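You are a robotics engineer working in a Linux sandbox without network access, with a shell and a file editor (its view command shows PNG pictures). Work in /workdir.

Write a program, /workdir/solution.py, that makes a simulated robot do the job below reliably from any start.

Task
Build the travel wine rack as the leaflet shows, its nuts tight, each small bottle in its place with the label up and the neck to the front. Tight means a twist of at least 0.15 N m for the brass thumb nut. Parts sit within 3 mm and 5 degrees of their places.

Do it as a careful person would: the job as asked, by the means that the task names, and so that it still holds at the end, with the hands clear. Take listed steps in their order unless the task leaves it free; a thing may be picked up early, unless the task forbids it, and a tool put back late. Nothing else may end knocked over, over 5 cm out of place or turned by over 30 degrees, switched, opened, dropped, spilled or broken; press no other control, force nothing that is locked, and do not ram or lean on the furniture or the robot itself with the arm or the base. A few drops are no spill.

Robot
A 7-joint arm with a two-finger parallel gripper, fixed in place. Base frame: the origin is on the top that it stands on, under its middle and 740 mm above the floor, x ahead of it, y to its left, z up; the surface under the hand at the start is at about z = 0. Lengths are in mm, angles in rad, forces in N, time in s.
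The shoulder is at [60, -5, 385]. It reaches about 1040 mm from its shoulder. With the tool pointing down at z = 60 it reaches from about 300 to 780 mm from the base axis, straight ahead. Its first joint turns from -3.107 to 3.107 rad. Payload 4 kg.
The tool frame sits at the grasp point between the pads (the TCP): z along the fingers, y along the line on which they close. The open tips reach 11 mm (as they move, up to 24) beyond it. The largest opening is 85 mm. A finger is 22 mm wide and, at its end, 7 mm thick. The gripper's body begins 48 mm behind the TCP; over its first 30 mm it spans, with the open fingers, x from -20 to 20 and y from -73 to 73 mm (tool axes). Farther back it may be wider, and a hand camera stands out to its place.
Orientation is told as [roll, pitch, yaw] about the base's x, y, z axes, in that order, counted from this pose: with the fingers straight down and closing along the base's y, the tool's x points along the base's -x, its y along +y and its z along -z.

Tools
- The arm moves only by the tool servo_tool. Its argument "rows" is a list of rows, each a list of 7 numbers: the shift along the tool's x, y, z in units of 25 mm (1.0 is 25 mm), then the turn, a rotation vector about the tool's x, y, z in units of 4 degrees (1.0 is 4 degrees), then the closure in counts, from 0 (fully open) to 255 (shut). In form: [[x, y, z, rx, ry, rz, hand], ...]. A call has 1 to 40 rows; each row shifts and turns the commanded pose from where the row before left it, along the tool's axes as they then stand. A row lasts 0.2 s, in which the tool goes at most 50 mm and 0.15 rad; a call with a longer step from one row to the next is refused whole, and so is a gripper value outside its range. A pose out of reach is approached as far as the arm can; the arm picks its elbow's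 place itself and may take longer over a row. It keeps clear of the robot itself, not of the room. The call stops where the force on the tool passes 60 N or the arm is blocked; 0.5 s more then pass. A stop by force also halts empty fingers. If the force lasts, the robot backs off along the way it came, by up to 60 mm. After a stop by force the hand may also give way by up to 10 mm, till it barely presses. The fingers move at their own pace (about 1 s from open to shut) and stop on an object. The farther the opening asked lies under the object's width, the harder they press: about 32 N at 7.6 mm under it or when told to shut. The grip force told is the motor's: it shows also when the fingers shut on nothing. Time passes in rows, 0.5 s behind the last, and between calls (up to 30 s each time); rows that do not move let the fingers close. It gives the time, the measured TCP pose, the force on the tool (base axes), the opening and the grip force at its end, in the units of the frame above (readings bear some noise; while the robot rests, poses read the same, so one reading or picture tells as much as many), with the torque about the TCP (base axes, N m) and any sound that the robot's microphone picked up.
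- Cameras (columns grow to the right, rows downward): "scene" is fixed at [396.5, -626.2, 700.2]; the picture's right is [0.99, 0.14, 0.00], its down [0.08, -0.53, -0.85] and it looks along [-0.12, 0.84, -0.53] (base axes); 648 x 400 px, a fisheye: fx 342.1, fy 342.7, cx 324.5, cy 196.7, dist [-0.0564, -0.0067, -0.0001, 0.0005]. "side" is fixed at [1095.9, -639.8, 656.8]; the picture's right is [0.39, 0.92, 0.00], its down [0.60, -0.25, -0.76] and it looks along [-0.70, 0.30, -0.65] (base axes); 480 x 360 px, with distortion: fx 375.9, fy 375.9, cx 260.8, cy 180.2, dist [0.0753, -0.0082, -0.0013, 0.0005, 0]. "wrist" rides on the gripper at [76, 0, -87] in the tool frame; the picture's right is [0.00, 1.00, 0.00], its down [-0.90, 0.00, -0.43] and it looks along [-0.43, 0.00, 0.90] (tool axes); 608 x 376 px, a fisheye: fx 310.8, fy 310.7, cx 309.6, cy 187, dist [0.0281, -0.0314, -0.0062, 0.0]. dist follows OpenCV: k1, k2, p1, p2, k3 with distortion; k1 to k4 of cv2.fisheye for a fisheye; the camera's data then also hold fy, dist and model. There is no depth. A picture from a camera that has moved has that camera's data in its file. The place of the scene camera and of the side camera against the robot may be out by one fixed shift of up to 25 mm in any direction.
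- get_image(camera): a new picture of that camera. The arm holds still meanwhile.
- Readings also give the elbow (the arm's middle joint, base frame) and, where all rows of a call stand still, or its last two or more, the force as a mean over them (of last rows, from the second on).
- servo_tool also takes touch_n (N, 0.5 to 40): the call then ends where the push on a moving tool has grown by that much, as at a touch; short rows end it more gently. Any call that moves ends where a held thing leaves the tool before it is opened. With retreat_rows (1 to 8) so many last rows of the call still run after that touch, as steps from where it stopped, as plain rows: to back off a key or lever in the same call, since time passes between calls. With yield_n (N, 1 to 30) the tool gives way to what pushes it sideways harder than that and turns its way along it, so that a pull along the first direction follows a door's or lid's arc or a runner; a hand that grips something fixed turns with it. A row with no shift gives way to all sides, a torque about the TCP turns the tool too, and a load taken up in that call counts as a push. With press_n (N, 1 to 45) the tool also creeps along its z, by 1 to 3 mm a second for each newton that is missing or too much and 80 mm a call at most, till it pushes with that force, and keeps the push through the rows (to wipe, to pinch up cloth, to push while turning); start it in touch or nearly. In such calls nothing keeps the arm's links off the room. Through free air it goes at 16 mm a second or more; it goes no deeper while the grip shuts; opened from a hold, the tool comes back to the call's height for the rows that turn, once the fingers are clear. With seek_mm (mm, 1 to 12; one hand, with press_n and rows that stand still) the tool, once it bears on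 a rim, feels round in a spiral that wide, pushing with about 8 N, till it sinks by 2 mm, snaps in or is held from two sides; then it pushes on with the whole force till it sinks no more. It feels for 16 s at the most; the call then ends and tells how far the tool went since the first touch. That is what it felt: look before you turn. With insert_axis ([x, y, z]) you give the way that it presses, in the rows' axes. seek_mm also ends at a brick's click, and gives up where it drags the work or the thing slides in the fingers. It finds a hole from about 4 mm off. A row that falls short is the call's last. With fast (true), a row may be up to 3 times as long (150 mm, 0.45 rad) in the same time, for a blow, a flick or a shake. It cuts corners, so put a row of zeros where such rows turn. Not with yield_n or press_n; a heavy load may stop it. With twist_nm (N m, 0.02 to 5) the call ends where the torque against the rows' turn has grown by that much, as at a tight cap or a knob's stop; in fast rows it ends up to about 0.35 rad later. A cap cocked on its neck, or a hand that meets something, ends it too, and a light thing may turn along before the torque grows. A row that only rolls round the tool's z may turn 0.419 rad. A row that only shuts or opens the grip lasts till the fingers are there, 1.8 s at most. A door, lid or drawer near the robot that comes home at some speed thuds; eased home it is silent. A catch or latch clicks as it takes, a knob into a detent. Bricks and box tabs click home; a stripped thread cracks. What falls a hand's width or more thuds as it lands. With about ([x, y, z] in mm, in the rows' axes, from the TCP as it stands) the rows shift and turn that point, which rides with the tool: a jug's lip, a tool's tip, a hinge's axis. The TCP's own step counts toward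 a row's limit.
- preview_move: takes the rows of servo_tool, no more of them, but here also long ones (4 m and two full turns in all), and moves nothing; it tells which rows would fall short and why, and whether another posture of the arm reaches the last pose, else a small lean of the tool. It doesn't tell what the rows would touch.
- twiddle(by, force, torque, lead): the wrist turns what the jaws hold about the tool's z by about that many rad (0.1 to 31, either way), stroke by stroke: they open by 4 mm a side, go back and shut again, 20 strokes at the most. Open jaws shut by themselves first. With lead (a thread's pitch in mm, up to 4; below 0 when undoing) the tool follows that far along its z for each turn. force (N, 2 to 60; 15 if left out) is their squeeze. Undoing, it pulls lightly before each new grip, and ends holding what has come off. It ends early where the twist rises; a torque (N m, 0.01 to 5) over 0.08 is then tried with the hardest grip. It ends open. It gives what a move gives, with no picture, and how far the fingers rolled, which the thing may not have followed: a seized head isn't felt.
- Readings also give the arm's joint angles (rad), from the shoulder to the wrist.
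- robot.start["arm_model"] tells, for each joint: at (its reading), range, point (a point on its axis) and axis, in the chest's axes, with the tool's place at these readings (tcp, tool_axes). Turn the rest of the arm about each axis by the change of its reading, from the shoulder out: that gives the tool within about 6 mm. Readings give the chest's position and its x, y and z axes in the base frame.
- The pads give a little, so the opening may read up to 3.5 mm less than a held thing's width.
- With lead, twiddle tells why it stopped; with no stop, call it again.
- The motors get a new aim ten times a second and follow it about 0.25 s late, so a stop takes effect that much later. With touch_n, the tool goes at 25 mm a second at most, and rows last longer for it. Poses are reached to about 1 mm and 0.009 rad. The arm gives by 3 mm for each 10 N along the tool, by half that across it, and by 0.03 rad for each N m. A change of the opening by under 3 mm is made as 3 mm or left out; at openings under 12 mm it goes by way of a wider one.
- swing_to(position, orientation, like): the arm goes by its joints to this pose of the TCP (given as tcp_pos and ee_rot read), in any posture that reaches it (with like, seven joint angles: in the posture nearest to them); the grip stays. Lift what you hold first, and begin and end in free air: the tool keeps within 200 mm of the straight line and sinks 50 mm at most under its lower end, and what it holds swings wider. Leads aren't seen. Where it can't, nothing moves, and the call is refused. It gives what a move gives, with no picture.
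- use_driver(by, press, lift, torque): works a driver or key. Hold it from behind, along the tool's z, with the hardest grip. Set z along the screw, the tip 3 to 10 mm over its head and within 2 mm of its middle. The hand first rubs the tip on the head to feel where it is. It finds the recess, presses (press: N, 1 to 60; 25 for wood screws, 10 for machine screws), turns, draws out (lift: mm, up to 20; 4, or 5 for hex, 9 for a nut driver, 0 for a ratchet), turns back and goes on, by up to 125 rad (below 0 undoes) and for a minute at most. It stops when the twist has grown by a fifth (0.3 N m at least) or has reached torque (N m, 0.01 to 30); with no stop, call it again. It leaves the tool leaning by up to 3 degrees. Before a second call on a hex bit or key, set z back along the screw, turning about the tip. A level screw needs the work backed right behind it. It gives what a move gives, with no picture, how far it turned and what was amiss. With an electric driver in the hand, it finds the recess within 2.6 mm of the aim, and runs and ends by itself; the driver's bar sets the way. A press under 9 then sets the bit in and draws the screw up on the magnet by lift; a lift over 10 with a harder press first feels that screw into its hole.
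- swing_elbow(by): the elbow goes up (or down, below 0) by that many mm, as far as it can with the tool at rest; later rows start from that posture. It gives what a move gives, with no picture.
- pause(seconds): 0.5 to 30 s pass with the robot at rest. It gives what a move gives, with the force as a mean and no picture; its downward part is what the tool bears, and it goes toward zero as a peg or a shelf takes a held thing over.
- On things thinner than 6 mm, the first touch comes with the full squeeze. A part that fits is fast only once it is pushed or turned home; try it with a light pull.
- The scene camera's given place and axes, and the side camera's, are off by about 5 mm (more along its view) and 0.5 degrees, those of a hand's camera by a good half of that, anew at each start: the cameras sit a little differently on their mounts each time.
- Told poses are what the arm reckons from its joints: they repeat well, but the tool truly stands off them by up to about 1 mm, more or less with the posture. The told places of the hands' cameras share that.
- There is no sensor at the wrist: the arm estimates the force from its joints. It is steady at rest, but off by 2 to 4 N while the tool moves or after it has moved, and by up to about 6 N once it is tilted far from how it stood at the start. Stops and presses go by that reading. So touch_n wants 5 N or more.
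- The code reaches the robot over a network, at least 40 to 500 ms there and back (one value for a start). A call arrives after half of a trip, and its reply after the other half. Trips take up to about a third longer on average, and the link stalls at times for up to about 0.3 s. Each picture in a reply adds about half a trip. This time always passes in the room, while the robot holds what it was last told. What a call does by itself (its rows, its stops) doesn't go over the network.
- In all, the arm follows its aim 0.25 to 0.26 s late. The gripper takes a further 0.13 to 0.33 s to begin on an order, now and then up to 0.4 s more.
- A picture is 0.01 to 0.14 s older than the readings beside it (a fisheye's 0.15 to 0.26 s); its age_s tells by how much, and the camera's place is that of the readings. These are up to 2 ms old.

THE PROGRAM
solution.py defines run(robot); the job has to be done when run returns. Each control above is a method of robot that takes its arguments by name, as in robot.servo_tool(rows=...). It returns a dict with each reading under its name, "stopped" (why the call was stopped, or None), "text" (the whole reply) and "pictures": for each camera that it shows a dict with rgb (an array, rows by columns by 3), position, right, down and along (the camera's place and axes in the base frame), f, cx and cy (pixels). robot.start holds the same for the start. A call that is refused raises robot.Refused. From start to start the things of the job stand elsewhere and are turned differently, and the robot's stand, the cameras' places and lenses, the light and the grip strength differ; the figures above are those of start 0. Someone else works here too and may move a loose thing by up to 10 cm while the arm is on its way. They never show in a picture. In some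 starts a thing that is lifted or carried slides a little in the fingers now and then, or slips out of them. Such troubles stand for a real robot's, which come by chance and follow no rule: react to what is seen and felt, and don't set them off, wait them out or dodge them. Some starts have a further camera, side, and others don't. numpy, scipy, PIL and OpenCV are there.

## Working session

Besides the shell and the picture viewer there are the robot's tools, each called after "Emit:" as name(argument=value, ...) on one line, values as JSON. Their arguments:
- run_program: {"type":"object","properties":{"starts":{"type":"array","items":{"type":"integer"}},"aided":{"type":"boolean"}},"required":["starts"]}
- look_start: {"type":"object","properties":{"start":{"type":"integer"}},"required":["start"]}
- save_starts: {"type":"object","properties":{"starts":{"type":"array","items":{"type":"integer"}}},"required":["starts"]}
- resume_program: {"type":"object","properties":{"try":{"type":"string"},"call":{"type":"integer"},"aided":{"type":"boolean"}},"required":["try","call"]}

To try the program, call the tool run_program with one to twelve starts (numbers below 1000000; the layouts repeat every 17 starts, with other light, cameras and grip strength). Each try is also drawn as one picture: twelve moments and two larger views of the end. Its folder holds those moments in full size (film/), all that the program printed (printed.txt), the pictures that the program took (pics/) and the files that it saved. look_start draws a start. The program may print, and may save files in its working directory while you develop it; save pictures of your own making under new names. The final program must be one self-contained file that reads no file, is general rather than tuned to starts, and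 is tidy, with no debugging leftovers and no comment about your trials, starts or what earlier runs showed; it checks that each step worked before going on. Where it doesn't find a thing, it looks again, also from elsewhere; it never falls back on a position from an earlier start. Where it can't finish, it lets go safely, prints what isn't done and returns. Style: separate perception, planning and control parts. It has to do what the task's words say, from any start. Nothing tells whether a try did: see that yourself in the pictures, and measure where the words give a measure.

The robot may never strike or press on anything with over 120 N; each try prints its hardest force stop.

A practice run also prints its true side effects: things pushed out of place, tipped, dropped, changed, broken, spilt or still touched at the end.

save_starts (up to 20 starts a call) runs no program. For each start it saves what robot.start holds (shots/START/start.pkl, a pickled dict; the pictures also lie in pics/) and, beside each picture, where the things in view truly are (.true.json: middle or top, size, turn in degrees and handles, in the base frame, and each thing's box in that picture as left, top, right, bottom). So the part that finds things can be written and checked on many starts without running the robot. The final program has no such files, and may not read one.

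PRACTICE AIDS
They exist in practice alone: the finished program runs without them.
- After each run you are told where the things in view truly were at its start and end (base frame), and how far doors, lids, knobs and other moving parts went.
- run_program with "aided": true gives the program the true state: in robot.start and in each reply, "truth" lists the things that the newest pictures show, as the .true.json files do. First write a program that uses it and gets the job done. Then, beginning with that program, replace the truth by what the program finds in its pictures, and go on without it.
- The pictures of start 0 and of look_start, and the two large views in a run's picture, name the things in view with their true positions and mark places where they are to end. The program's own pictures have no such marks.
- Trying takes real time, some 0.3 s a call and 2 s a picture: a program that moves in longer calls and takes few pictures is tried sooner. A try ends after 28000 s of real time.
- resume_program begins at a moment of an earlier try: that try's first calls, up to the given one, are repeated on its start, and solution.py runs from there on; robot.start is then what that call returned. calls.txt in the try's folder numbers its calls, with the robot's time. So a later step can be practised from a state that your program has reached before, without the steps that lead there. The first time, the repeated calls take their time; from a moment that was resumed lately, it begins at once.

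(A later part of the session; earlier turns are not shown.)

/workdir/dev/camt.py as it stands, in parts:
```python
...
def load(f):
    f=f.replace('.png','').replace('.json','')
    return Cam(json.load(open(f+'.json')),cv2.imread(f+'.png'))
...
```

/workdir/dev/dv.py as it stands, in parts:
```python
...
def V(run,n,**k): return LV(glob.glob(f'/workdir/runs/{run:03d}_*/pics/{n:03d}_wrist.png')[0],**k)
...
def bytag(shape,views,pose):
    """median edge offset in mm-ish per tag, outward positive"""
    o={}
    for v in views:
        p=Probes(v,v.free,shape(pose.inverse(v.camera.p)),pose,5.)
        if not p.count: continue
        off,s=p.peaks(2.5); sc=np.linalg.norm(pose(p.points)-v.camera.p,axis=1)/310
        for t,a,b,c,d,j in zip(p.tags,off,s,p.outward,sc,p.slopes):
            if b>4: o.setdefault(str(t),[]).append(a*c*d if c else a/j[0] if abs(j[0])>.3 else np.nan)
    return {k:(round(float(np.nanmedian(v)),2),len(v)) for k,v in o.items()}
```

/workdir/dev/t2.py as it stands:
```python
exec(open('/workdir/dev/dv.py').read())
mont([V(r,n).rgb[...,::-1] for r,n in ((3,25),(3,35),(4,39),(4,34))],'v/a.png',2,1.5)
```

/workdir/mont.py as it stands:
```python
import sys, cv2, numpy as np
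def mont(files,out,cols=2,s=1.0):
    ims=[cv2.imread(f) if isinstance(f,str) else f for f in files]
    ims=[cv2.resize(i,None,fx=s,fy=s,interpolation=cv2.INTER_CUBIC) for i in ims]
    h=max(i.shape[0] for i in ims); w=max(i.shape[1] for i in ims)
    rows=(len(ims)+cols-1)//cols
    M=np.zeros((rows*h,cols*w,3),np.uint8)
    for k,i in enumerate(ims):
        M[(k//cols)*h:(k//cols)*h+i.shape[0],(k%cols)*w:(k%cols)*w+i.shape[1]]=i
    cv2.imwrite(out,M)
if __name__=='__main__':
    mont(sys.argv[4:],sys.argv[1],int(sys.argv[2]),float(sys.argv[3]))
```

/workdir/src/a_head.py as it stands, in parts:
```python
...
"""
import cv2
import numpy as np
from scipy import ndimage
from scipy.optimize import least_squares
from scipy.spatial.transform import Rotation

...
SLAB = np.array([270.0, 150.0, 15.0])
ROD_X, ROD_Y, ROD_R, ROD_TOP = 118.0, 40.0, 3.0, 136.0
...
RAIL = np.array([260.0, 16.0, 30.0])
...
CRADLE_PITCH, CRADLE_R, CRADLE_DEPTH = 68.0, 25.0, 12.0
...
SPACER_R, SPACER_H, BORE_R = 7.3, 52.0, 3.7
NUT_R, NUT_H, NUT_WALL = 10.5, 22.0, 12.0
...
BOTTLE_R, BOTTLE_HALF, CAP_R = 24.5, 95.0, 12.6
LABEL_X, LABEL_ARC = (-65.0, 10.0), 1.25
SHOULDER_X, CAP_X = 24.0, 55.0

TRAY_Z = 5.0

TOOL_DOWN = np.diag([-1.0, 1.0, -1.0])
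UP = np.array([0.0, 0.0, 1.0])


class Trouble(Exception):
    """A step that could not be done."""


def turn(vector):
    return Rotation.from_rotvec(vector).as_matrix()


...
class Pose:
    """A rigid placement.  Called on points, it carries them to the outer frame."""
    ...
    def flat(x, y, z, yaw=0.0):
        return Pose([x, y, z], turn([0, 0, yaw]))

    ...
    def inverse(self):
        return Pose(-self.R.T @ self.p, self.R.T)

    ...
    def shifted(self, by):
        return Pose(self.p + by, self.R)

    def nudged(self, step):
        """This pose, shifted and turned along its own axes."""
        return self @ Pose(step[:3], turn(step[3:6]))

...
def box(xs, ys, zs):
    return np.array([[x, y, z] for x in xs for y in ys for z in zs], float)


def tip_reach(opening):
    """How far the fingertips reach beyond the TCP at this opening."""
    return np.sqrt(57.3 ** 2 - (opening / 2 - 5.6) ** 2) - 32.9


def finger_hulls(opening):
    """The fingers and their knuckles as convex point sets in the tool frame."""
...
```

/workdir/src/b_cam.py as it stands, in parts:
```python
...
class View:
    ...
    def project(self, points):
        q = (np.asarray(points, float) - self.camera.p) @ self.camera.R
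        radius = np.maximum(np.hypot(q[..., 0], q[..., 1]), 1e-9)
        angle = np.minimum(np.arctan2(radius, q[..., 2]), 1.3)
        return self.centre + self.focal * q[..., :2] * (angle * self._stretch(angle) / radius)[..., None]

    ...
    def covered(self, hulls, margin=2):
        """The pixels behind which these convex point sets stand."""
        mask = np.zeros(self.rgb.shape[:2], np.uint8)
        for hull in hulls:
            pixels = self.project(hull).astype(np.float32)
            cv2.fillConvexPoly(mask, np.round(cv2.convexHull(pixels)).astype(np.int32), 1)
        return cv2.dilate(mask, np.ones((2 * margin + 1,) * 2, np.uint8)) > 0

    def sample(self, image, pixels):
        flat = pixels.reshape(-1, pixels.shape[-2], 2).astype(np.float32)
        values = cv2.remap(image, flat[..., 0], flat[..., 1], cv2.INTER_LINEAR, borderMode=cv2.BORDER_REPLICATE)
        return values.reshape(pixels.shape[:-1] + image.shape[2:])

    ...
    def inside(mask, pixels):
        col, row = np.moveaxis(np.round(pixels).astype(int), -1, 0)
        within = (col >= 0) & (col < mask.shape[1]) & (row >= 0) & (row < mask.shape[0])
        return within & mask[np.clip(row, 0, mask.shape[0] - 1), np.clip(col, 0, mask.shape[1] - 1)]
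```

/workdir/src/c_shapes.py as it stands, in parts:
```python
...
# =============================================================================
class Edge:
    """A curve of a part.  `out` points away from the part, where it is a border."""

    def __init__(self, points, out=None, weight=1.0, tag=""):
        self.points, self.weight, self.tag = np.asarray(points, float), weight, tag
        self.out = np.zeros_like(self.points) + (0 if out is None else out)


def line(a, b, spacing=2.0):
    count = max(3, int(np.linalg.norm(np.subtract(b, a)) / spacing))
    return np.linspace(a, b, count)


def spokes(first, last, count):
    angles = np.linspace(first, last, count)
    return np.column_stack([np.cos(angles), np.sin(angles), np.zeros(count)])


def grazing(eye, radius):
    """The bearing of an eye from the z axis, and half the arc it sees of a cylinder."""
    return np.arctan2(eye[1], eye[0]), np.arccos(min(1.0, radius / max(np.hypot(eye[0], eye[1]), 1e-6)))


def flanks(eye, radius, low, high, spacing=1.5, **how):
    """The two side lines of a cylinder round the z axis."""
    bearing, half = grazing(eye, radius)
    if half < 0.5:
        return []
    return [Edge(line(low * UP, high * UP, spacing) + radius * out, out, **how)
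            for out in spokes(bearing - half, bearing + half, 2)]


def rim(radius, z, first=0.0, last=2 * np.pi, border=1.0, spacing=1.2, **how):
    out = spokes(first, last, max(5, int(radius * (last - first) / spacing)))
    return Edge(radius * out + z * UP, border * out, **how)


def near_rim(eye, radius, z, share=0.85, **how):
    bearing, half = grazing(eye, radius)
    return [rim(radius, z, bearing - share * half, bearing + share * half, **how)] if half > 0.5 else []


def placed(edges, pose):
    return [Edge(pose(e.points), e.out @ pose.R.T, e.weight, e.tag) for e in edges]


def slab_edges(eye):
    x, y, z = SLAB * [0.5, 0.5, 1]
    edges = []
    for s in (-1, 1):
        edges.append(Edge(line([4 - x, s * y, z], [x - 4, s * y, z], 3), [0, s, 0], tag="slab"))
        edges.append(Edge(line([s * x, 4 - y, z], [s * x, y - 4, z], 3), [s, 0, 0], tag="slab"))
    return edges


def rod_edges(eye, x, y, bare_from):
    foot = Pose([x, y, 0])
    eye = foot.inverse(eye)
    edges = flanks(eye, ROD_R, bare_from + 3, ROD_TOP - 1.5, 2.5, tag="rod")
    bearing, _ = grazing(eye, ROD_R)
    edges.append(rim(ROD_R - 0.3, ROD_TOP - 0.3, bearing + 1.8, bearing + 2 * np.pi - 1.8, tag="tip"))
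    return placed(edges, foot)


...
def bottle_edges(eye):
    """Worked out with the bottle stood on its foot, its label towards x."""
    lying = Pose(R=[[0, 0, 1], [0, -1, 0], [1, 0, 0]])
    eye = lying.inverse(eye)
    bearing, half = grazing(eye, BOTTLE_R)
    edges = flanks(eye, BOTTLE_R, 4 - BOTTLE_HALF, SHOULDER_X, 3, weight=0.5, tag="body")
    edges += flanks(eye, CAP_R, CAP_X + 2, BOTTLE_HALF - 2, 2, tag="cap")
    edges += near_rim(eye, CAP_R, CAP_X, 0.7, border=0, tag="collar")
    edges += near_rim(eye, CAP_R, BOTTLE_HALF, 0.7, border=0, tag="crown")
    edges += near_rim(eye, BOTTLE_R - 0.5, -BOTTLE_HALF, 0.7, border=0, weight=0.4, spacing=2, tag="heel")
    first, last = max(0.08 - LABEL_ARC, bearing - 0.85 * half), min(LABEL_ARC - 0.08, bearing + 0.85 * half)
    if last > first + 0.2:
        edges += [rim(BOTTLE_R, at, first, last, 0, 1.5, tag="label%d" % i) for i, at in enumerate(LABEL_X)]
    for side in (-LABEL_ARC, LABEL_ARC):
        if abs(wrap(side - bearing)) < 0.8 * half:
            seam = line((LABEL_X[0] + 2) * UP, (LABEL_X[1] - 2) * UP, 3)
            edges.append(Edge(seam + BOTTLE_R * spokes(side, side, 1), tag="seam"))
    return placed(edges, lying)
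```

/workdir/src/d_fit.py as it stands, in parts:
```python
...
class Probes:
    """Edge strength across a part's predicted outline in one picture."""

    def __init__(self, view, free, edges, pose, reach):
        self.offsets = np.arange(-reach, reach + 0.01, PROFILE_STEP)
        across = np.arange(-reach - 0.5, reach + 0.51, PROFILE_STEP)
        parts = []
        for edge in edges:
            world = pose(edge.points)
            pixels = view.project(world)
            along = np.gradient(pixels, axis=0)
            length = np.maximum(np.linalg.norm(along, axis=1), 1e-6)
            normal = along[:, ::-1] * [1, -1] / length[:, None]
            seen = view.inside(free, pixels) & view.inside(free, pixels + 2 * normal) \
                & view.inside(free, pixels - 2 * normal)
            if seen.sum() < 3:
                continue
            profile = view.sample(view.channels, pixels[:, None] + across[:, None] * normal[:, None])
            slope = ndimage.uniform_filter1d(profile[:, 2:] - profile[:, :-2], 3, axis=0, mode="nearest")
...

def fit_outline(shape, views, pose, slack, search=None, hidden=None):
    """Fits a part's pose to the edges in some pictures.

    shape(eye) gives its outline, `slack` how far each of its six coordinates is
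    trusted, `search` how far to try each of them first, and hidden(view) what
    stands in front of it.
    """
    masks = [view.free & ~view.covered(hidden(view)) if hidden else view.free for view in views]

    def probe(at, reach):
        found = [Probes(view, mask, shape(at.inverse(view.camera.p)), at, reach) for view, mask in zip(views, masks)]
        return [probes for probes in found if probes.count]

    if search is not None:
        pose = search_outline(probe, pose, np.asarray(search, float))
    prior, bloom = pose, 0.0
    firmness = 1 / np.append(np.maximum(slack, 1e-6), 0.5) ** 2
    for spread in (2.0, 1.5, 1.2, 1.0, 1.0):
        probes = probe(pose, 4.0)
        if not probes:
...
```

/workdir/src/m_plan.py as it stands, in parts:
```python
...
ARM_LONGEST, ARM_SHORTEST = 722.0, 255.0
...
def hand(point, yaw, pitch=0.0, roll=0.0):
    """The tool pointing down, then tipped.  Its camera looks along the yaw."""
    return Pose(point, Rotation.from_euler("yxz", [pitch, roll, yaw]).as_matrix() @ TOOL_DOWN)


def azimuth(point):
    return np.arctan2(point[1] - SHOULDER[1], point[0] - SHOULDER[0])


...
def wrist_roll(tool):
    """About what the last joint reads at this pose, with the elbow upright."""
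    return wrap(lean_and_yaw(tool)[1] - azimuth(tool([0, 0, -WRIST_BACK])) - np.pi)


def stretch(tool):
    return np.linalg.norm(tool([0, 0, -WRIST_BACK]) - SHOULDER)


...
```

View /workdir/v/a.png

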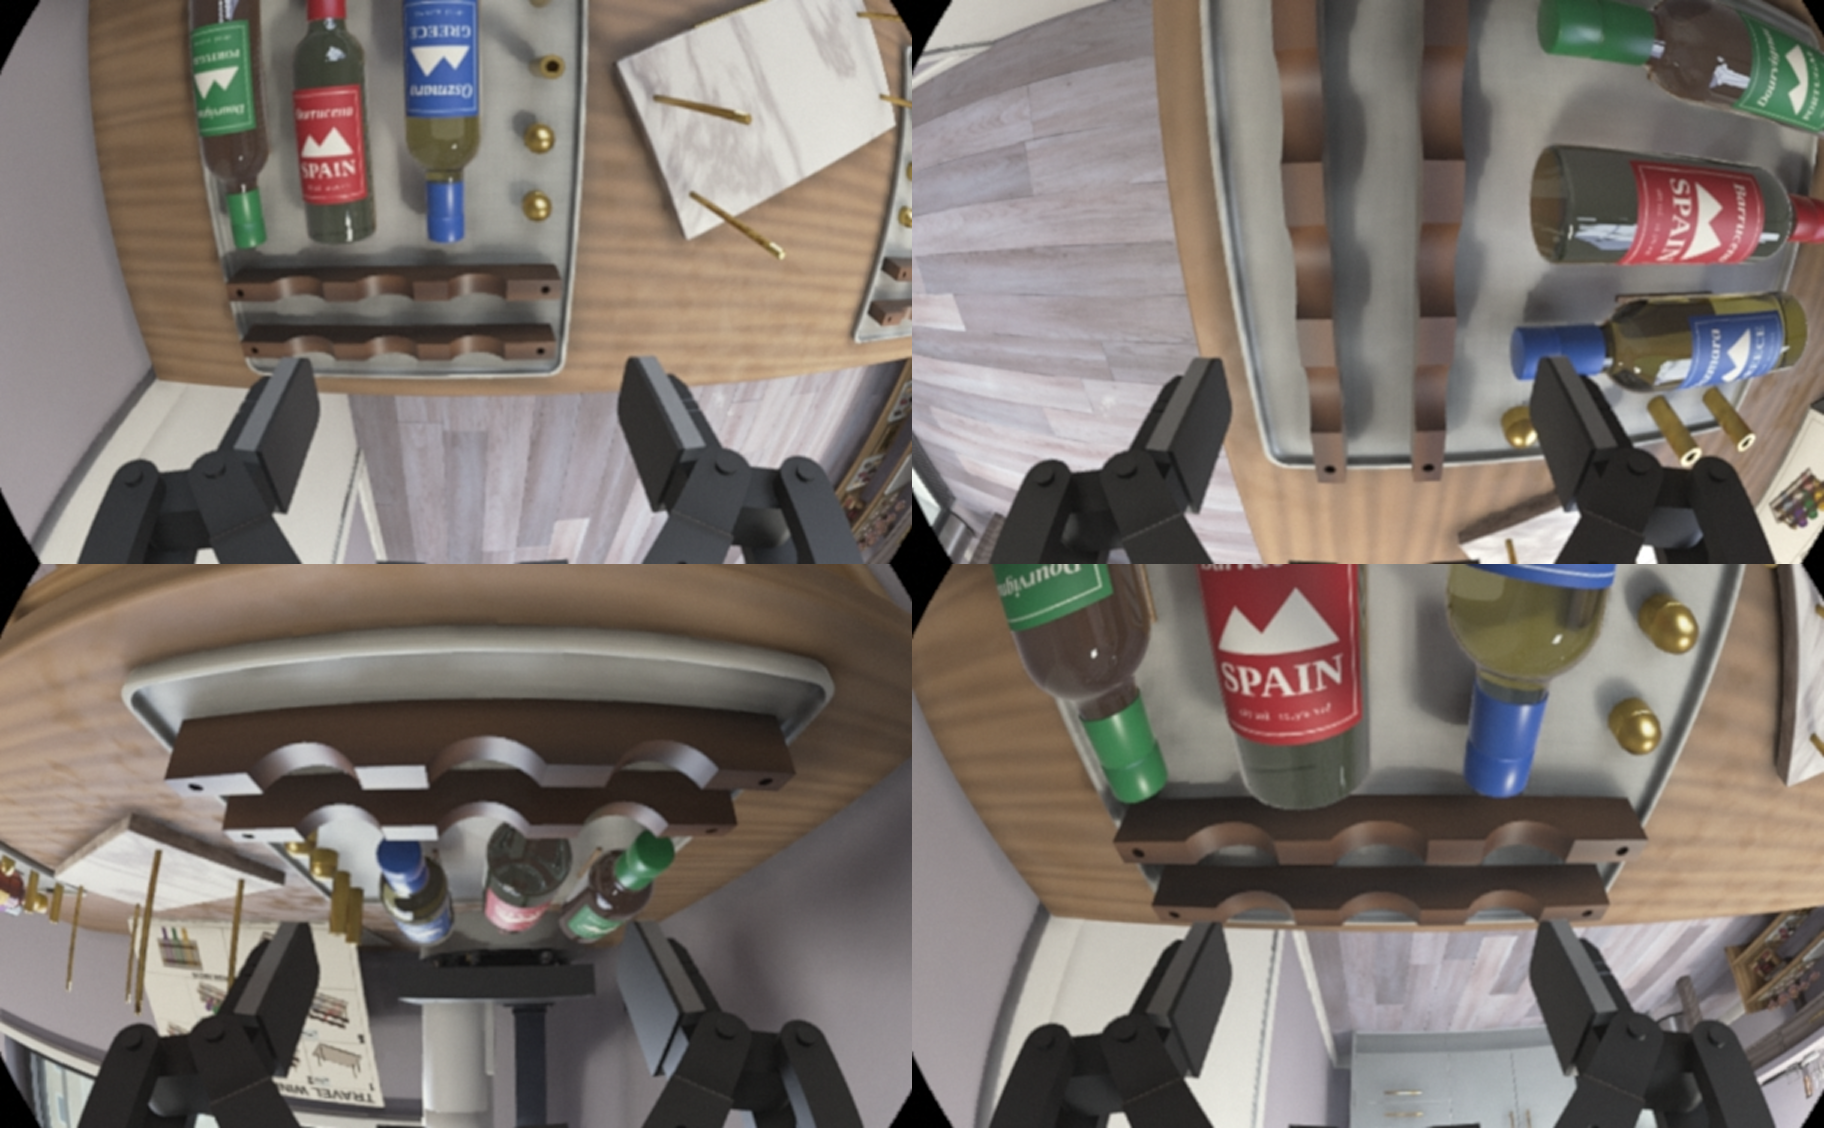

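```bash
cd /workdir; python3 - <<'E'
import re
s=open('src/a_head.py').read()
s=s.replace('''import cv2
import numpy as np
from scipy import ndimage
from scipy.optimize import least_squares
''','''from functools import lru_cache
from itertools import combinations

import cv2
import numpy as np
from scipy import ndimage
from scipy.spatial import ConvexHull
''')
s=s.replace('''SHOULDER_X, CAP_X = 24.0, 55.0

TRAY_Z = 5.0
''','''SHOULDER_X, CAP_X = 24.0, 55.0
BOTTLE_BALANCE = -20.0

# The leaflet: the heights of the tiers, and the bottles from left to right.
LOWER_Z = SLAB[2]
SPACER_Z = LOWER_Z + RAIL[2]
UPPER_Z = SPACER_Z + SPACER_H
NUT_Z = UPPER_Z + RAIL[2]
LOWER_ROW, UPPER_ROW = ("red", "white", "blue"), ("yellow", "green", "purple")
BOTTLE_Y, BOTTLE_OVER_RAIL = -37.0, RAIL[2] - CRADLE_DEPTH + BOTTLE_R

TRAY_Z = 5.0
''')
s=s.replace('''def tip_reach(opening):''','''def spokes(first, last, count):
    angles = np.linspace(first, last, count)
    return np.column_stack([np.cos(angles), np.sin(angles), np.zeros(count)])


def turned(*rings):
    """The corners of a body of revolution round z, from (radius, z) pairs."""
    return np.vstack([radius * spokes(0, 2 * np.pi, 17)[1:] + z * UP for radius, z in rings])


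class Solid:
    """A convex body, given by its corners."""

    def __init__(self, corners):
        self.corners = corners
        faces = np.unique(ConvexHull(corners).equations.round(5), axis=0)
        self.normals, self.levels = faces[:, :3], faces[:, 3]

    def distance(self, points):
        return (points @ self.normals.T + self.levels).max(1)

    def crosses(self, start, ends, margin):
        """Which of the lines from start to these ends come within the margin."""
        rate = (ends - start) @ self.normals.T + 1e-9
        share = (margin - self.normals @ start - self.levels) / rate
        return np.where(rate < 0, share, 0).max(1) < np.where(rate > 0, share, 1).min(1)


def tip_reach(opening):''')
s+='''

def body_hulls():
    """The gripper's body and wrist, the camera, and the two boxes beside it."""
    return [turned((36, -70), (46, -100), (46, -250)), box((62, 98), (-14, 14), (-80, -135)),
            box((30, 80), (-48, 48), (-135, -190)), box((-65, -35), (-20, 20), (-95, -145))]


@lru_cache(None)
def hand_points(opening):
    """Points all over the skin of the hand, in the tool frame."""
    points = []
    for hull in finger_hulls(opening) + body_hulls():
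        grid = box(*(np.arange(low, high + 4, 4) for low, high in zip(hull.min(0), hull.max(0))))
        points.append(grid[np.abs(Solid(hull).distance(grid) + 2) <= 2.01])
        if len(hull) <= 16:
            points += [np.linspace(a, b, 9) for a, b in combinations(hull, 2)]
    return np.vstack(points)
'''
open('src/a_head.py','w').write(s)

s=open('src/c_shapes.py').read()
s=s.replace('''def spokes(first, last, count):
    angles = np.linspace(first, last, count)
    return np.column_stack([np.cos(angles), np.sin(angles), np.zeros(count)])


''','')
s=s.replace('''def slab_edges(eye):
    x, y, z = SLAB * [0.5, 0.5, 1]
    edges = []
    for s in (-1, 1):
        edges.append(Edge(line([4 - x, s * y, z], [x - 4, s * y, z], 3), [0, s, 0], tag="slab"))
        edges.append(Edge(line([s * x, 4 - y, z], [s * x, y - 4, z], 3), [s, 0, 0], tag="slab"))
    return edges


def rod_edges(eye, x, y, bare_from):
    foot = Pose([x, y, 0])
    eye = foot.inverse(eye)
    edges = flanks(eye, ROD_R, bare_from + 3, ROD_TOP - 1.5, 2.5, tag="rod")
    bearing, _ = grazing(eye, ROD_R)
    edges.append(rim(ROD_R - 0.3, ROD_TOP - 0.3, bearing + 1.8, bearing + 2 * np.pi - 1.8, tag="tip"))
    return placed(edges, foot)
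''','''def rod_edges(eye):
    edges = flanks(eye, ROD_R, SLAB[2] + 3, ROD_TOP - 1.5, 2.0, tag="rod")
    bearing, _ = grazing(eye, ROD_R)
    return edges + [rim(ROD_R - 0.3, ROD_TOP - 0.3, bearing + 1.8, bearing + 2 * np.pi - 1.8, tag="tip")]


def base_edges(eye):
    x, y, z = SLAB * [0.5, 0.5, 1]
    edges = []
    for s in (-1, 1):
        edges.append(Edge(line([4 - x, s * y, z], [x - 4, s * y, z], 3), [0, s, 0], tag="slab"))
        edges.append(Edge(line([s * x, 4 - y, z], [s * x, y - 4, z], 3), [s, 0, 0], tag="slab"))
    for foot in ROD_FEET:
        edges += placed(rod_edges(eye - foot), Pose(foot))
    return edges
''')
s=s.replace('''    lying = Pose(R=[[0, 0, 1], [0, -1, 0], [1, 0, 0]])
    eye = lying.inverse(eye)''','''    eye = LYING.inverse(eye)''').replace("placed(edges, lying)","placed(edges, LYING)")
s=s.replace('''class Edge:''','''ROD_FEET = box((-ROD_X, ROD_X), (-ROD_Y, ROD_Y), (0,))
LYING = Pose(R=[[0, 0, 1], [0, -1, 0], [1, 0, 0]])


class Edge:''',1)
s+='''

def rail_hulls():
    x, y, z = RAIL * [0.5, 0.5, 1]
    hulls = [box((-x, x), (-y, y), (0, z - CRADLE_DEPTH))]
    for low, high in ((-x, -89), (-47, -21), (21, 47), (89, x)):
        hulls.append(np.vstack([box((low, high), (-y, y), (z,)),
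                                box((max(low - 13, -x), min(high + 13, x)), (-y, y), (z - CRADLE_DEPTH,))]))
    return hulls


class Kind:
    """A kind of part: its outline, its bulk, its width in a grip, and the height
    of its origin over what it rests on."""

    def __init__(self, name, outline, hulls, width=0.0, rest=0.0):
        self.name, self.outline, self.width, self.rest = name, outline, width, rest
        self.solids = [Solid(hull) for hull in hulls]
        self.corners = np.vstack(hulls)
        self.bounds = Solid(box(*zip(self.corners.min(0), self.corners.max(0))))


BASE = Kind("base", base_edges, [box((-SLAB[0] / 2, SLAB[0] / 2), (-SLAB[1] / 2, SLAB[1] / 2), (0, SLAB[2]))]
            + [turned((ROD_R, SLAB[2]), (ROD_R, ROD_TOP)) + foot for foot in ROD_FEET])
RAILS = Kind("rail", rail_edges, rail_hulls(), RAIL[1])
SPACERS = Kind("spacer", spacer_edges, [turned((SPACER_R, 0), (SPACER_R, SPACER_H))], 2 * SPACER_R)
NUTS = Kind("nut", nut_edges, [turned((NUT_R, 0), (NUT_R, NUT_WALL + 2), (4, NUT_H))], 2 * NUT_R)
BOTTLES = Kind("bottle", bottle_edges,
               [LYING(turned((BOTTLE_R, -BOTTLE_HALF), (BOTTLE_R, SHOULDER_X), (21, 37), (CAP_R, 48))),
                LYING(turned((CAP_R, 48), (CAP_R, BOTTLE_HALF)))], 2 * BOTTLE_R, BOTTLE_R)


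class Part:
    """One thing on the bench."""

    def __init__(self, kind, pose, colour=None):
        self.kind, self.pose, self.colour = kind, pose, colour
        self.fitted = False

    def __str__(self):
        return " ".join(filter(None, (self.colour, self.kind.name)))

    def clearance(self, points, enough=15.0):
        """How near these points come to the part, up to `enough`."""
        local = self.pose.inverse(points)
        local = local[self.kind.bounds.distance(local) < enough]
        return min(solid.distance(local).min(initial=enough) for solid in self.kind.solids)

    def hides(self, eye, points):
        """Which of these points the part hides from an eye."""
        sight = points - eye
        ends = self.pose.inverse(points - 4 * sight / np.linalg.norm(sight, axis=1, keepdims=True))
        eye = self.pose.inverse(eye)
        hidden = self.kind.bounds.crosses(eye, ends, 1.0)
        if hidden.any():
            hidden[hidden] = np.any([solid.crosses(eye, ends[hidden], 1.0) for solid in self.kind.solids], 0)
        return hidden
'''
open('src/c_shapes.py','w').write(s)

s=open('src/d_fit.py').read()
s=s.replace('''    def __init__(self, view, free, edges, pose, reach):
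        self.offsets''','''    def __init__(self, view, edges, pose, reach, in_the_way=()):
        self.offsets''')
s=s.replace('''        parts = []
        for edge in edges:
''','''        parts = []
        every = pose(np.vstack([edge.points for edge in edges]))
        hidden = sum((other.hides(view.camera.p, every) for other in in_the_way), np.zeros(len(every))) > 0
        for edge, unseen in zip(edges, np.split(hidden, np.cumsum([len(edge.points) for edge in edges]))):
''')
s=s.replace('''            seen = view.inside(free, pixels) & view.inside(free, pixels + 2 * normal) \\
                & view.inside(free, pixels - 2 * normal)
''','''            seen = ~unseen & view.inside(view.free, pixels + 2 * normal) & view.inside(view.free, pixels - 2 * normal)
''')
s=s.replace('''def fit_outline(shape, views, pose, slack, search=None, hidden=None):''','''def fit_outline(shape, views, pose, slack, search=None, in_the_way=()):''')
s=s.replace('''trusted, `search` how far to try each of them first, and hidden(view) what
    stands in front of it.
    """
    masks = [view.free & ~view.covered(hidden(view)) if hidden else view.free for view in views]

    def probe(at, reach):
        found = [Probes(view, mask, shape(at.inverse(view.camera.p)), at, reach) for view, mask in zip(views, masks)]
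''','''trusted, and `search` how far to try each of them first.
    """
    def probe(at, reach):
        found = [Probes(view, shape(at.inverse(view.camera.p)), at, reach, in_the_way) for view in views]
''')
open('src/d_fit.py','w').write(s)
s=open('dev/dv.py').read().replace("Probes(v,v.free,shape","Probes(v,shape")
open('dev/dv.py','w').write(s)
E
cat > src/n_grasp.py <<'E'


# =============================================================================
# Planning: grasps and places
# =============================================================================
CRUISE_Z = 245.0
TIP_GAP = 2.5
ROLL_LIMIT = 2.75
LEAST_CLEARANCE = 1.5


class Grasp:
    """A pose of the tool in a part's frame, and the opening to come and go with."""

    def __init__(self, tool, opening, lean=0.0):
        self.tool, self.opening, self.lean = tool, opening, abs(lean)


@lru_cache(None)
def grasps(kind):
    """The ways to hold a kind of part, upright ones first."""
    tip = tip_reach(kind.width)
    found = []
    if kind is RAILS:
        for along in (0, -34, 34):
            for pitch in np.radians(np.arange(-36, 37, 3)):
                point = [along + tip * np.sin(pitch), 0, TIP_GAP + tip * np.cos(pitch) + 11 * abs(np.sin(pitch))]
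                found += [Grasp(Pose(point, turn([0, pitch, 0])) @ hand([0, 0, 0], yaw), 30, abs(pitch) + abs(along) / 200)
                          for yaw in (0, np.pi)]
    elif kind is BOTTLES:
        for roll in np.radians(np.arange(-34, 35, 2)):
            found += [Grasp(Pose(R=turn([roll, 0, 0])) @ hand([BOTTLE_BALANCE, 0, tip - 13], yaw), 57, roll)
                      for yaw in (0, np.pi)]
    else:
        height = SPACER_H if kind is SPACERS else tip + TIP_GAP
        found = [Grasp(hand([0, 0, height], yaw), round(kind.width + 11)) for yaw in np.radians(np.arange(0, 360, 15))]
    return sorted(found, key=lambda grasp: grasp.lean)


def alike(kind, pose):
    """The poses in which a part would look just as it does in this one."""
    count = {RAILS: 2, BOTTLES: 1}.get(kind, 24)
    return [pose @ Pose.flat(0, 0, 0, 2 * np.pi * i / count) for i in range(count)]


def reachable(tool):
    return ARM_SHORTEST < stretch(tool) < ARM_LONGEST and abs(wrist_roll(tool)) < ROLL_LIMIT


def within_reach(tool):
    """This pose, moved towards or away from the column till the arm gets there."""
    bearing = azimuth(tool.p)
    inward = -2 * np.array([np.cos(bearing), np.sin(bearing), 0])
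    for _ in range(200):
        if ARM_SHORTEST <= stretch(tool) <= ARM_LONGEST:
            break
        tool = tool.shifted(inward if stretch(tool) > ARM_LONGEST else -inward)
    return tool


def backed(tool, by):
    return tool.nudged([0, 0, -by, 0, 0, 0])


def aloft(tool):
    return within_reach(Pose([tool.p[0], tool.p[1], max(tool.p[2], CRUISE_Z)], tool.R))


def room(tool, opening, obstacles):
    """How near the hand comes to other things at this pose and on its way there."""
    poses = [tool, backed(tool, 12), backed(tool, 25), backed(tool, 50), tool.shifted(15 * UP), tool.shifted(40 * UP)]
    points = np.vstack([pose(hand_points(opening)) for pose in poses])
    points = points[points[:, 2] < 190]
    near = [other for other in obstacles if np.linalg.norm((other.pose.p - tool.p)[:2]) < 300]
    return min([other.clearance(points) for other in near], default=15.0)


def effort(tool, opening, obstacles):
    """How awkward a pose of the hand is; infinite where it cannot be taken."""
    if not reachable(tool):
        return np.inf
    clearance = room(tool, opening, obstacles)
    if clearance < LEAST_CLEARANCE:
        return np.inf
    return 0.004 * max(0.0, 10 - clearance) + 0.02 * (wrist_roll(tool) / ROLL_LIMIT) ** 4


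def best_goal(kind, goals, tool_on_part, opening, obstacles):
    """The least awkward way to leave a held part at one of these poses."""
    options = [(effort(pose @ tool_on_part, opening, obstacles), pose) for goal in goals for pose in alike(kind, goal)]
    return min(options, key=lambda option: option[0], default=(np.inf, None))


def best_grasp(part, goals, obstacles, most_lean=np.inf, dislike=lambda tool: 0.0):
    """The least awkward grasp that serves both to take a part and to leave it."""
    best, least = None, np.inf
    for grasp in grasps(part.kind):
        if grasp.lean > min(least, most_lean):
            break
        tool = part.pose @ grasp.tool
        cost = grasp.lean + effort(tool, grasp.opening, obstacles)
        if cost < least:
            cost += dislike(tool)
            if part.kind in (RAILS, BOTTLES):
                cost += best_goal(part.kind, goals, grasp.tool, grasp.opening, obstacles)[0]
        if cost < least:
            best, least = grasp, cost
    return best


def rail_places(z):
    return [Pose.flat(0, y, z) for y in (ROD_Y, -ROD_Y)]


def rod_places(z):
    return [Pose(foot + z * UP) for foot in ROD_FEET]


def bottle_places(row, rail_z):
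    return {colour: Pose.flat(CRADLE_PITCH * (i - 1), BOTTLE_Y, rail_z + BOTTLE_OVER_RAIL, -np.pi / 2)
            for i, colour in enumerate(row)}
E
cat > dev/t3.py <<'E'
exec(open('/workdir/dev/dv.py').read())
print(len(hand_points(30)))
rack=Part(BASE,Pose.flat(359.9,-260.1,0,np.radians(-151.07)))
def layout(s):
    th={}
    for f in glob.glob(f'/workdir/shots/{s}/pics/*.true.json'):
        for t in json.load(open(f))['things']: th[(t['name'],tuple(t['centre']))]=t
    P=[]
    for t in th.values():
        n=t['name']; x,y,z=t['centre']; w=np.radians(t['yaw'])
        if 'base' in n: rack=Part(BASE,Pose.flat(x,y,0,w))
        elif 'bottle' in n: P.append(Part(BOTTLES,Pose.flat(x,y,29.5,w+np.pi/2),n.split()[1].split('-')[0]))
        elif 'rail' in n: P.append(Part(RAILS,Pose.flat(x,y,5,w)))
        elif 'spacer' in n: P.append(Part(SPACERS,Pose.flat(x,y,5,w)))
    return rack,P
if __name__=='__main__':
  for s in (0,1,3,4,5,10):
    rack,P=layout(s); t0=time.time()
    for p in P:
        if p.kind in (RAILS,BOTTLES):
            for ob in ([q for q in P if q is not p]+[rack],[]):
                g=None
                for g_ in grasps(p.kind):
                    if effort(p.pose@g_.tool,g_.opening,ob)<9: g=g_;break
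                print(s,p,None if g is None else (np.degrees(np.arccos(-g.tool.R[2,2])).round(),g.tool.p[0].round(),round(room(p.pose@g.tool,g.opening,ob),1)),end='; ')
    print(time.time()-t0)
E
python3 dev/t3.py
```

```text
14387
0 green bottle (np.float64(0.0), np.float64(-20.0), np.float64(6.0)); 0 green bottle (np.float64(0.0), np.float64(-20.0), 15.0); 0 red bottle (np.float64(0.0), np.float64(-20.0), np.float64(5.9)); 0 red bottle (np.float64(0.0), np.float64(-20.0), 15.0); 0 blue bottle (np.float64(0.0), np.float64(-20.0), np.float64(4.1)); 0 blue bottle (np.float64(0.0), np.float64(-20.0), 15.0); 0 rail (np.float64(6.0), np.float64(3.0), np.float64(2.2)); 0 rail (np.float64(0.0), np.float64(0.0), 15.0); 0 rail (np.float64(0.0), np.float64(0.0), np.float64(11.2)); 0 rail (np.float64(0.0), np.float64(0.0), 15.0); 0 white bottle None; 0 white bottle (np.float64(12.0), np.float64(-20.0), 15.0); 0 purple bottle (np.float64(0.0), np.float64(-20.0), np.float64(5.9)); 0 purple bottle (np.float64(0.0), np.float64(-20.0), 15.0); 0 yellow bottle (np.float64(0.0), np.float64(-20.0), np.float64(5.9)); 0 yellow bottle (np.float64(0.0), np.float64(-20.0), 15.0); 0 rail (np.float64(6.0), np.float64(-3.0), np.float64(5.3)); 0 rail (np.float64(6.0), np.float64(-3.0), 15.0); 0 rail (np.float64(12.0), np.float64(-5.0), np.float64(9.4)); 0 rail (np.float64(12.0), np.float64(-5.0), 15.0); 1.3124163150787354
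1 green bottle (np.float64(0.0), np.float64(-20.0), np.float64(6.8)); 1 green bottle (np.float64(0.0), np.float64(-20.0), 15.0); 1 red bottle (np.float64(0.0), np.float64(-20.0), np.float64(5.3)); 1 red bottle (np.float64(0.0), np.float64(-20.0), 15.0); 1 blue bottle (np.float64(0.0), np.float64(-20.0), np.float64(4.1)); 1 blue bottle (np.float64(0.0), np.float64(-20.0), 15.0); 1 rail (np.float64(6.0), np.float64(3.0), np.float64(2.1)); 1 rail (np.float64(0.0), np.float64(0.0), 15.0); 1 rail (np.float64(0.0), np.float64(0.0), np.float64(11.7)); 1 rail (np.float64(0.0), np.float64(0.0), 15.0); 1 white bottle None; 1 white bottle (np.float64(22.0), np.float64(-20.0), 15.0); 1 purple bottle (np.float64(6.0), np.float64(-20.0), np.float64(2.7)); 1 purple bottle (np.float64(6.0), np.float64(-20.0), 15.0); 1 yellow bottle (np.float64(0.0), np.float64(-20.0), np.float64(5.9)); 1 yellow bottle (np.float64(0.0), np.float64(-20.0), 15.0); 1 rail (np.float64(21.0), np.float64(25.0), np.float64(5.8)); 1 rail (np.float64(15.0), np.float64(-6.0), 15.0); 1 rail (np.float64(24.0), np.float64(-10.0), np.float64(6.7)); 1 rail (np.float64(24.0), np.float64(-10.0), 15.0); 1.5822880268096924
3 green bottle (np.float64(0.0), np.float64(-20.0), np.float64(5.6)); 3 green bottle (np.float64(0.0), np.float64(-20.0), 15.0); 3 red bottle (np.float64(0.0), np.float64(-20.0), np.float64(5.6)); 3 red bottle (np.float64(0.0), np.float64(-20.0), 15.0); 3 blue bottle (np.float64(0.0), np.float64(-20.0), np.float64(4.1)); 3 blue bottle (np.float64(0.0), np.float64(-20.0), 15.0); 3 rail (np.float64(6.0), np.float64(3.0), np.float64(3.0)); 3 rail (np.float64(0.0), np.float64(0.0), 15.0); 3 rail (np.float64(0.0), np.float64(0.0), np.float64(11.4)); 3 rail (np.float64(0.0), np.float64(0.0), 15.0); 3 white bottle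 None; 3 white bottle (np.float64(32.0), np.float64(-20.0), 15.0); 3 purple bottle None; 3 purple bottle (np.float64(14.0), np.float64(-20.0), 15.0); 3 yellow bottle (np.float64(4.0), np.float64(-20.0), np.float64(4.8)); 3 yellow bottle (np.float64(4.0), np.float64(-20.0), 15.0); 3 rail (np.float64(30.0), np.float64(22.0), np.float64(6.5)); 3 rail (np.float64(24.0), np.float64(-10.0), 15.0); 3 rail (np.float64(33.0), np.float64(-13.0), np.float64(3.4)); 3 rail (np.float64(33.0), np.float64(-13.0), 15.0); 1.7753944396972656
4 green bottle (np.float64(0.0), np.float64(-20.0), np.float64(6.5)); 4 green bottle (np.float64(0.0), np.float64(-20.0), 15.0); 4 red bottle (np.float64(0.0), np.float64(-20.0), np.float64(5.4)); 4 red bottle (np.float64(0.0), np.float64(-20.0), 15.0); 4 blue bottle None; 4 blue bottle (np.float64(22.0), np.float64(-20.0), 15.0); 4 rail (np.float64(6.0), np.float64(3.0), np.float64(1.7)); 4 rail (np.float64(0.0), np.float64(0.0), 15.0); 4 rail (np.float64(0.0), np.float64(0.0), np.float64(11.3)); 4 rail (np.float64(0.0), np.float64(0.0), 15.0); 4 white bottle (np.float64(4.0), np.float64(-20.0), np.float64(4.9)); 4 white bottle (np.float64(4.0), np.float64(-20.0), 15.0); 4 purple bottle (np.float64(0.0), np.float64(-20.0), np.float64(5.5)); 4 purple bottle (np.float64(0.0), np.float64(-20.0), 15.0); 4 yellow bottle (np.float64(0.0), np.float64(-20.0), np.float64(5.5)); 4 yellow bottle (np.float64(0.0), np.float64(-20.0), 15.0); 4 rail (np.float64(0.0), np.float64(0.0), np.float64(8.0)); 4 rail (np.float64(0.0), np.float64(0.0), 15.0); 4 rail (np.float64(3.0), np.float64(-1.0), np.float64(10.8)); 4 rail (np.float64(3.0), np.float64(-1.0), 15.0); 1.1734552383422852
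5 green bottle (np.float64(0.0), np.float64(-20.0), np.float64(5.9)); 5 green bottle (np.float64(0.0), np.float64(-20.0), 15.0); 5 red bottle (np.float64(0.0), np.float64(-20.0), np.float64(5.9)); 5 red bottle (np.float64(0.0), np.float64(-20.0), 15.0); 5 blue bottle (np.float64(0.0), np.float64(-20.0), np.float64(4.1)); 5 blue bottle (np.float64(0.0), np.float64(-20.0), 15.0); 5 rail (np.float64(6.0), np.float64(3.0), np.float64(1.9)); 5 rail (np.float64(0.0), np.float64(0.0), 15.0); 5 rail (np.float64(0.0), np.float64(0.0), np.float64(11.8)); 5 rail (np.float64(0.0), np.float64(0.0), 15.0); 5 white bottle None; 5 white bottle (np.float64(32.0), np.float64(-20.0), 15.0); 5 purple bottle None; 5 purple bottle (np.float64(14.0), np.float64(-20.0), 15.0); 5 yellow bottle (np.float64(4.0), np.float64(-20.0), np.float64(5.8)); 5 yellow bottle (np.float64(4.0), np.float64(-20.0), 15.0); 5 rail (np.float64(30.0), np.float64(22.0), np.float64(6.5)); 5 rail (np.float64(24.0), np.float64(-10.0), 15.0); 5 rail (np.float64(33.0), np.float64(-13.0), np.float64(3.4)); 5 rail (np.float64(33.0), np.float64(-13.0), 15.0); 1.773627758026123
10 green bottle (np.float64(0.0), np.float64(-20.0), np.float64(6.5)); 10 green bottle (np.float64(0.0), np.float64(-20.0), 15.0); 10 red bottle (np.float64(0.0), np.float64(-20.0), np.float64(5.8)); 10 red bottle (np.float64(0.0), np.float64(-20.0), 15.0); 10 blue bottle (np.float64(2.0), np.float64(-20.0), np.float64(6.0)); 10 blue bottle (np.float64(2.0), np.float64(-20.0), 15.0); 10 rail (np.float64(6.0), np.float64(3.0), np.float64(1.9)); 10 rail (np.float64(0.0), np.float64(0.0), 15.0); 10 rail (np.float64(0.0), np.float64(0.0), np.float64(11.3)); 10 rail (np.float64(0.0), np.float64(0.0), 15.0); 10 white bottle (np.float64(4.0), np.float64(-20.0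), np.float64(5.0)); 10 white bottle (np.float64(4.0), np.float64(-20.0), 15.0); 10 purple bottle (np.float64(0.0), np.float64(-20.0), np.float64(5.9)); 10 purple bottle (np.float64(0.0), np.float64(-20.0), 15.0); 10 yellow bottle (np.float64(0.0), np.float64(-20.0), np.float64(5.9)); 10 yellow bottle (np.float64(0.0), np.float64(-20.0), 15.0); 10 rail (np.float64(0.0), np.float64(0.0), np.float64(7.8)); 10 rail (np.float64(0.0), np.float64(0.0), 15.0); 10 rail (np.float64(6.0), np.float64(-3.0), np.float64(9.6)); 10 rail (np.float64(6.0), np.float64(-3.0), 15.0); 0.7600736618041992
```

```bash
cd /workdir; cat > dev/t2.py <<'E'
exec(open('/workdir/dev/dv.py').read())
ims=[]
for r,n,op in ((4,39,85.3),(3,25,85.3)):
  v=V(r,n)
  for X in (11,7):
    ys=np.arange(30,85,.08); zs=np.arange(-55,20,.08)
    P=np.stack(np.broadcast_arrays(X,ys[None],zs[:,None]),-1)
    im=v.sample(v.rgb,v.project(v.tool(P)))[...,::-1].astype(np.float32)
    im=(255*(im/255)**.5).astype(np.uint8).copy()
    for y in range(0,45,5):
        c=int((42.65+y-30)/.08); cv2.line(im,(c,0),(c,im.shape[0]),(0,0,255),1); cv2.putText(im,str(y),(c+2,14),0,.5,(0,0,255))
    for z in range(0,65,5):
        c=int((tip_reach(op)-z+55)/.08); cv2.line(im,(0,c),(im.shape[1],c),(0,0,255),1); cv2.putText(im,str(z),(2,c-2),0,.5,(0,0,255))
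    ims.append(im)
mont(ims[:3],'v/a.png',3,.9)
E
python3 dev/t2.py; find / -iname "*robotiq*" -o -iname "*2f85*" 2>/dev/null | grep -v proc | head -3
```

```text
(no output)
```

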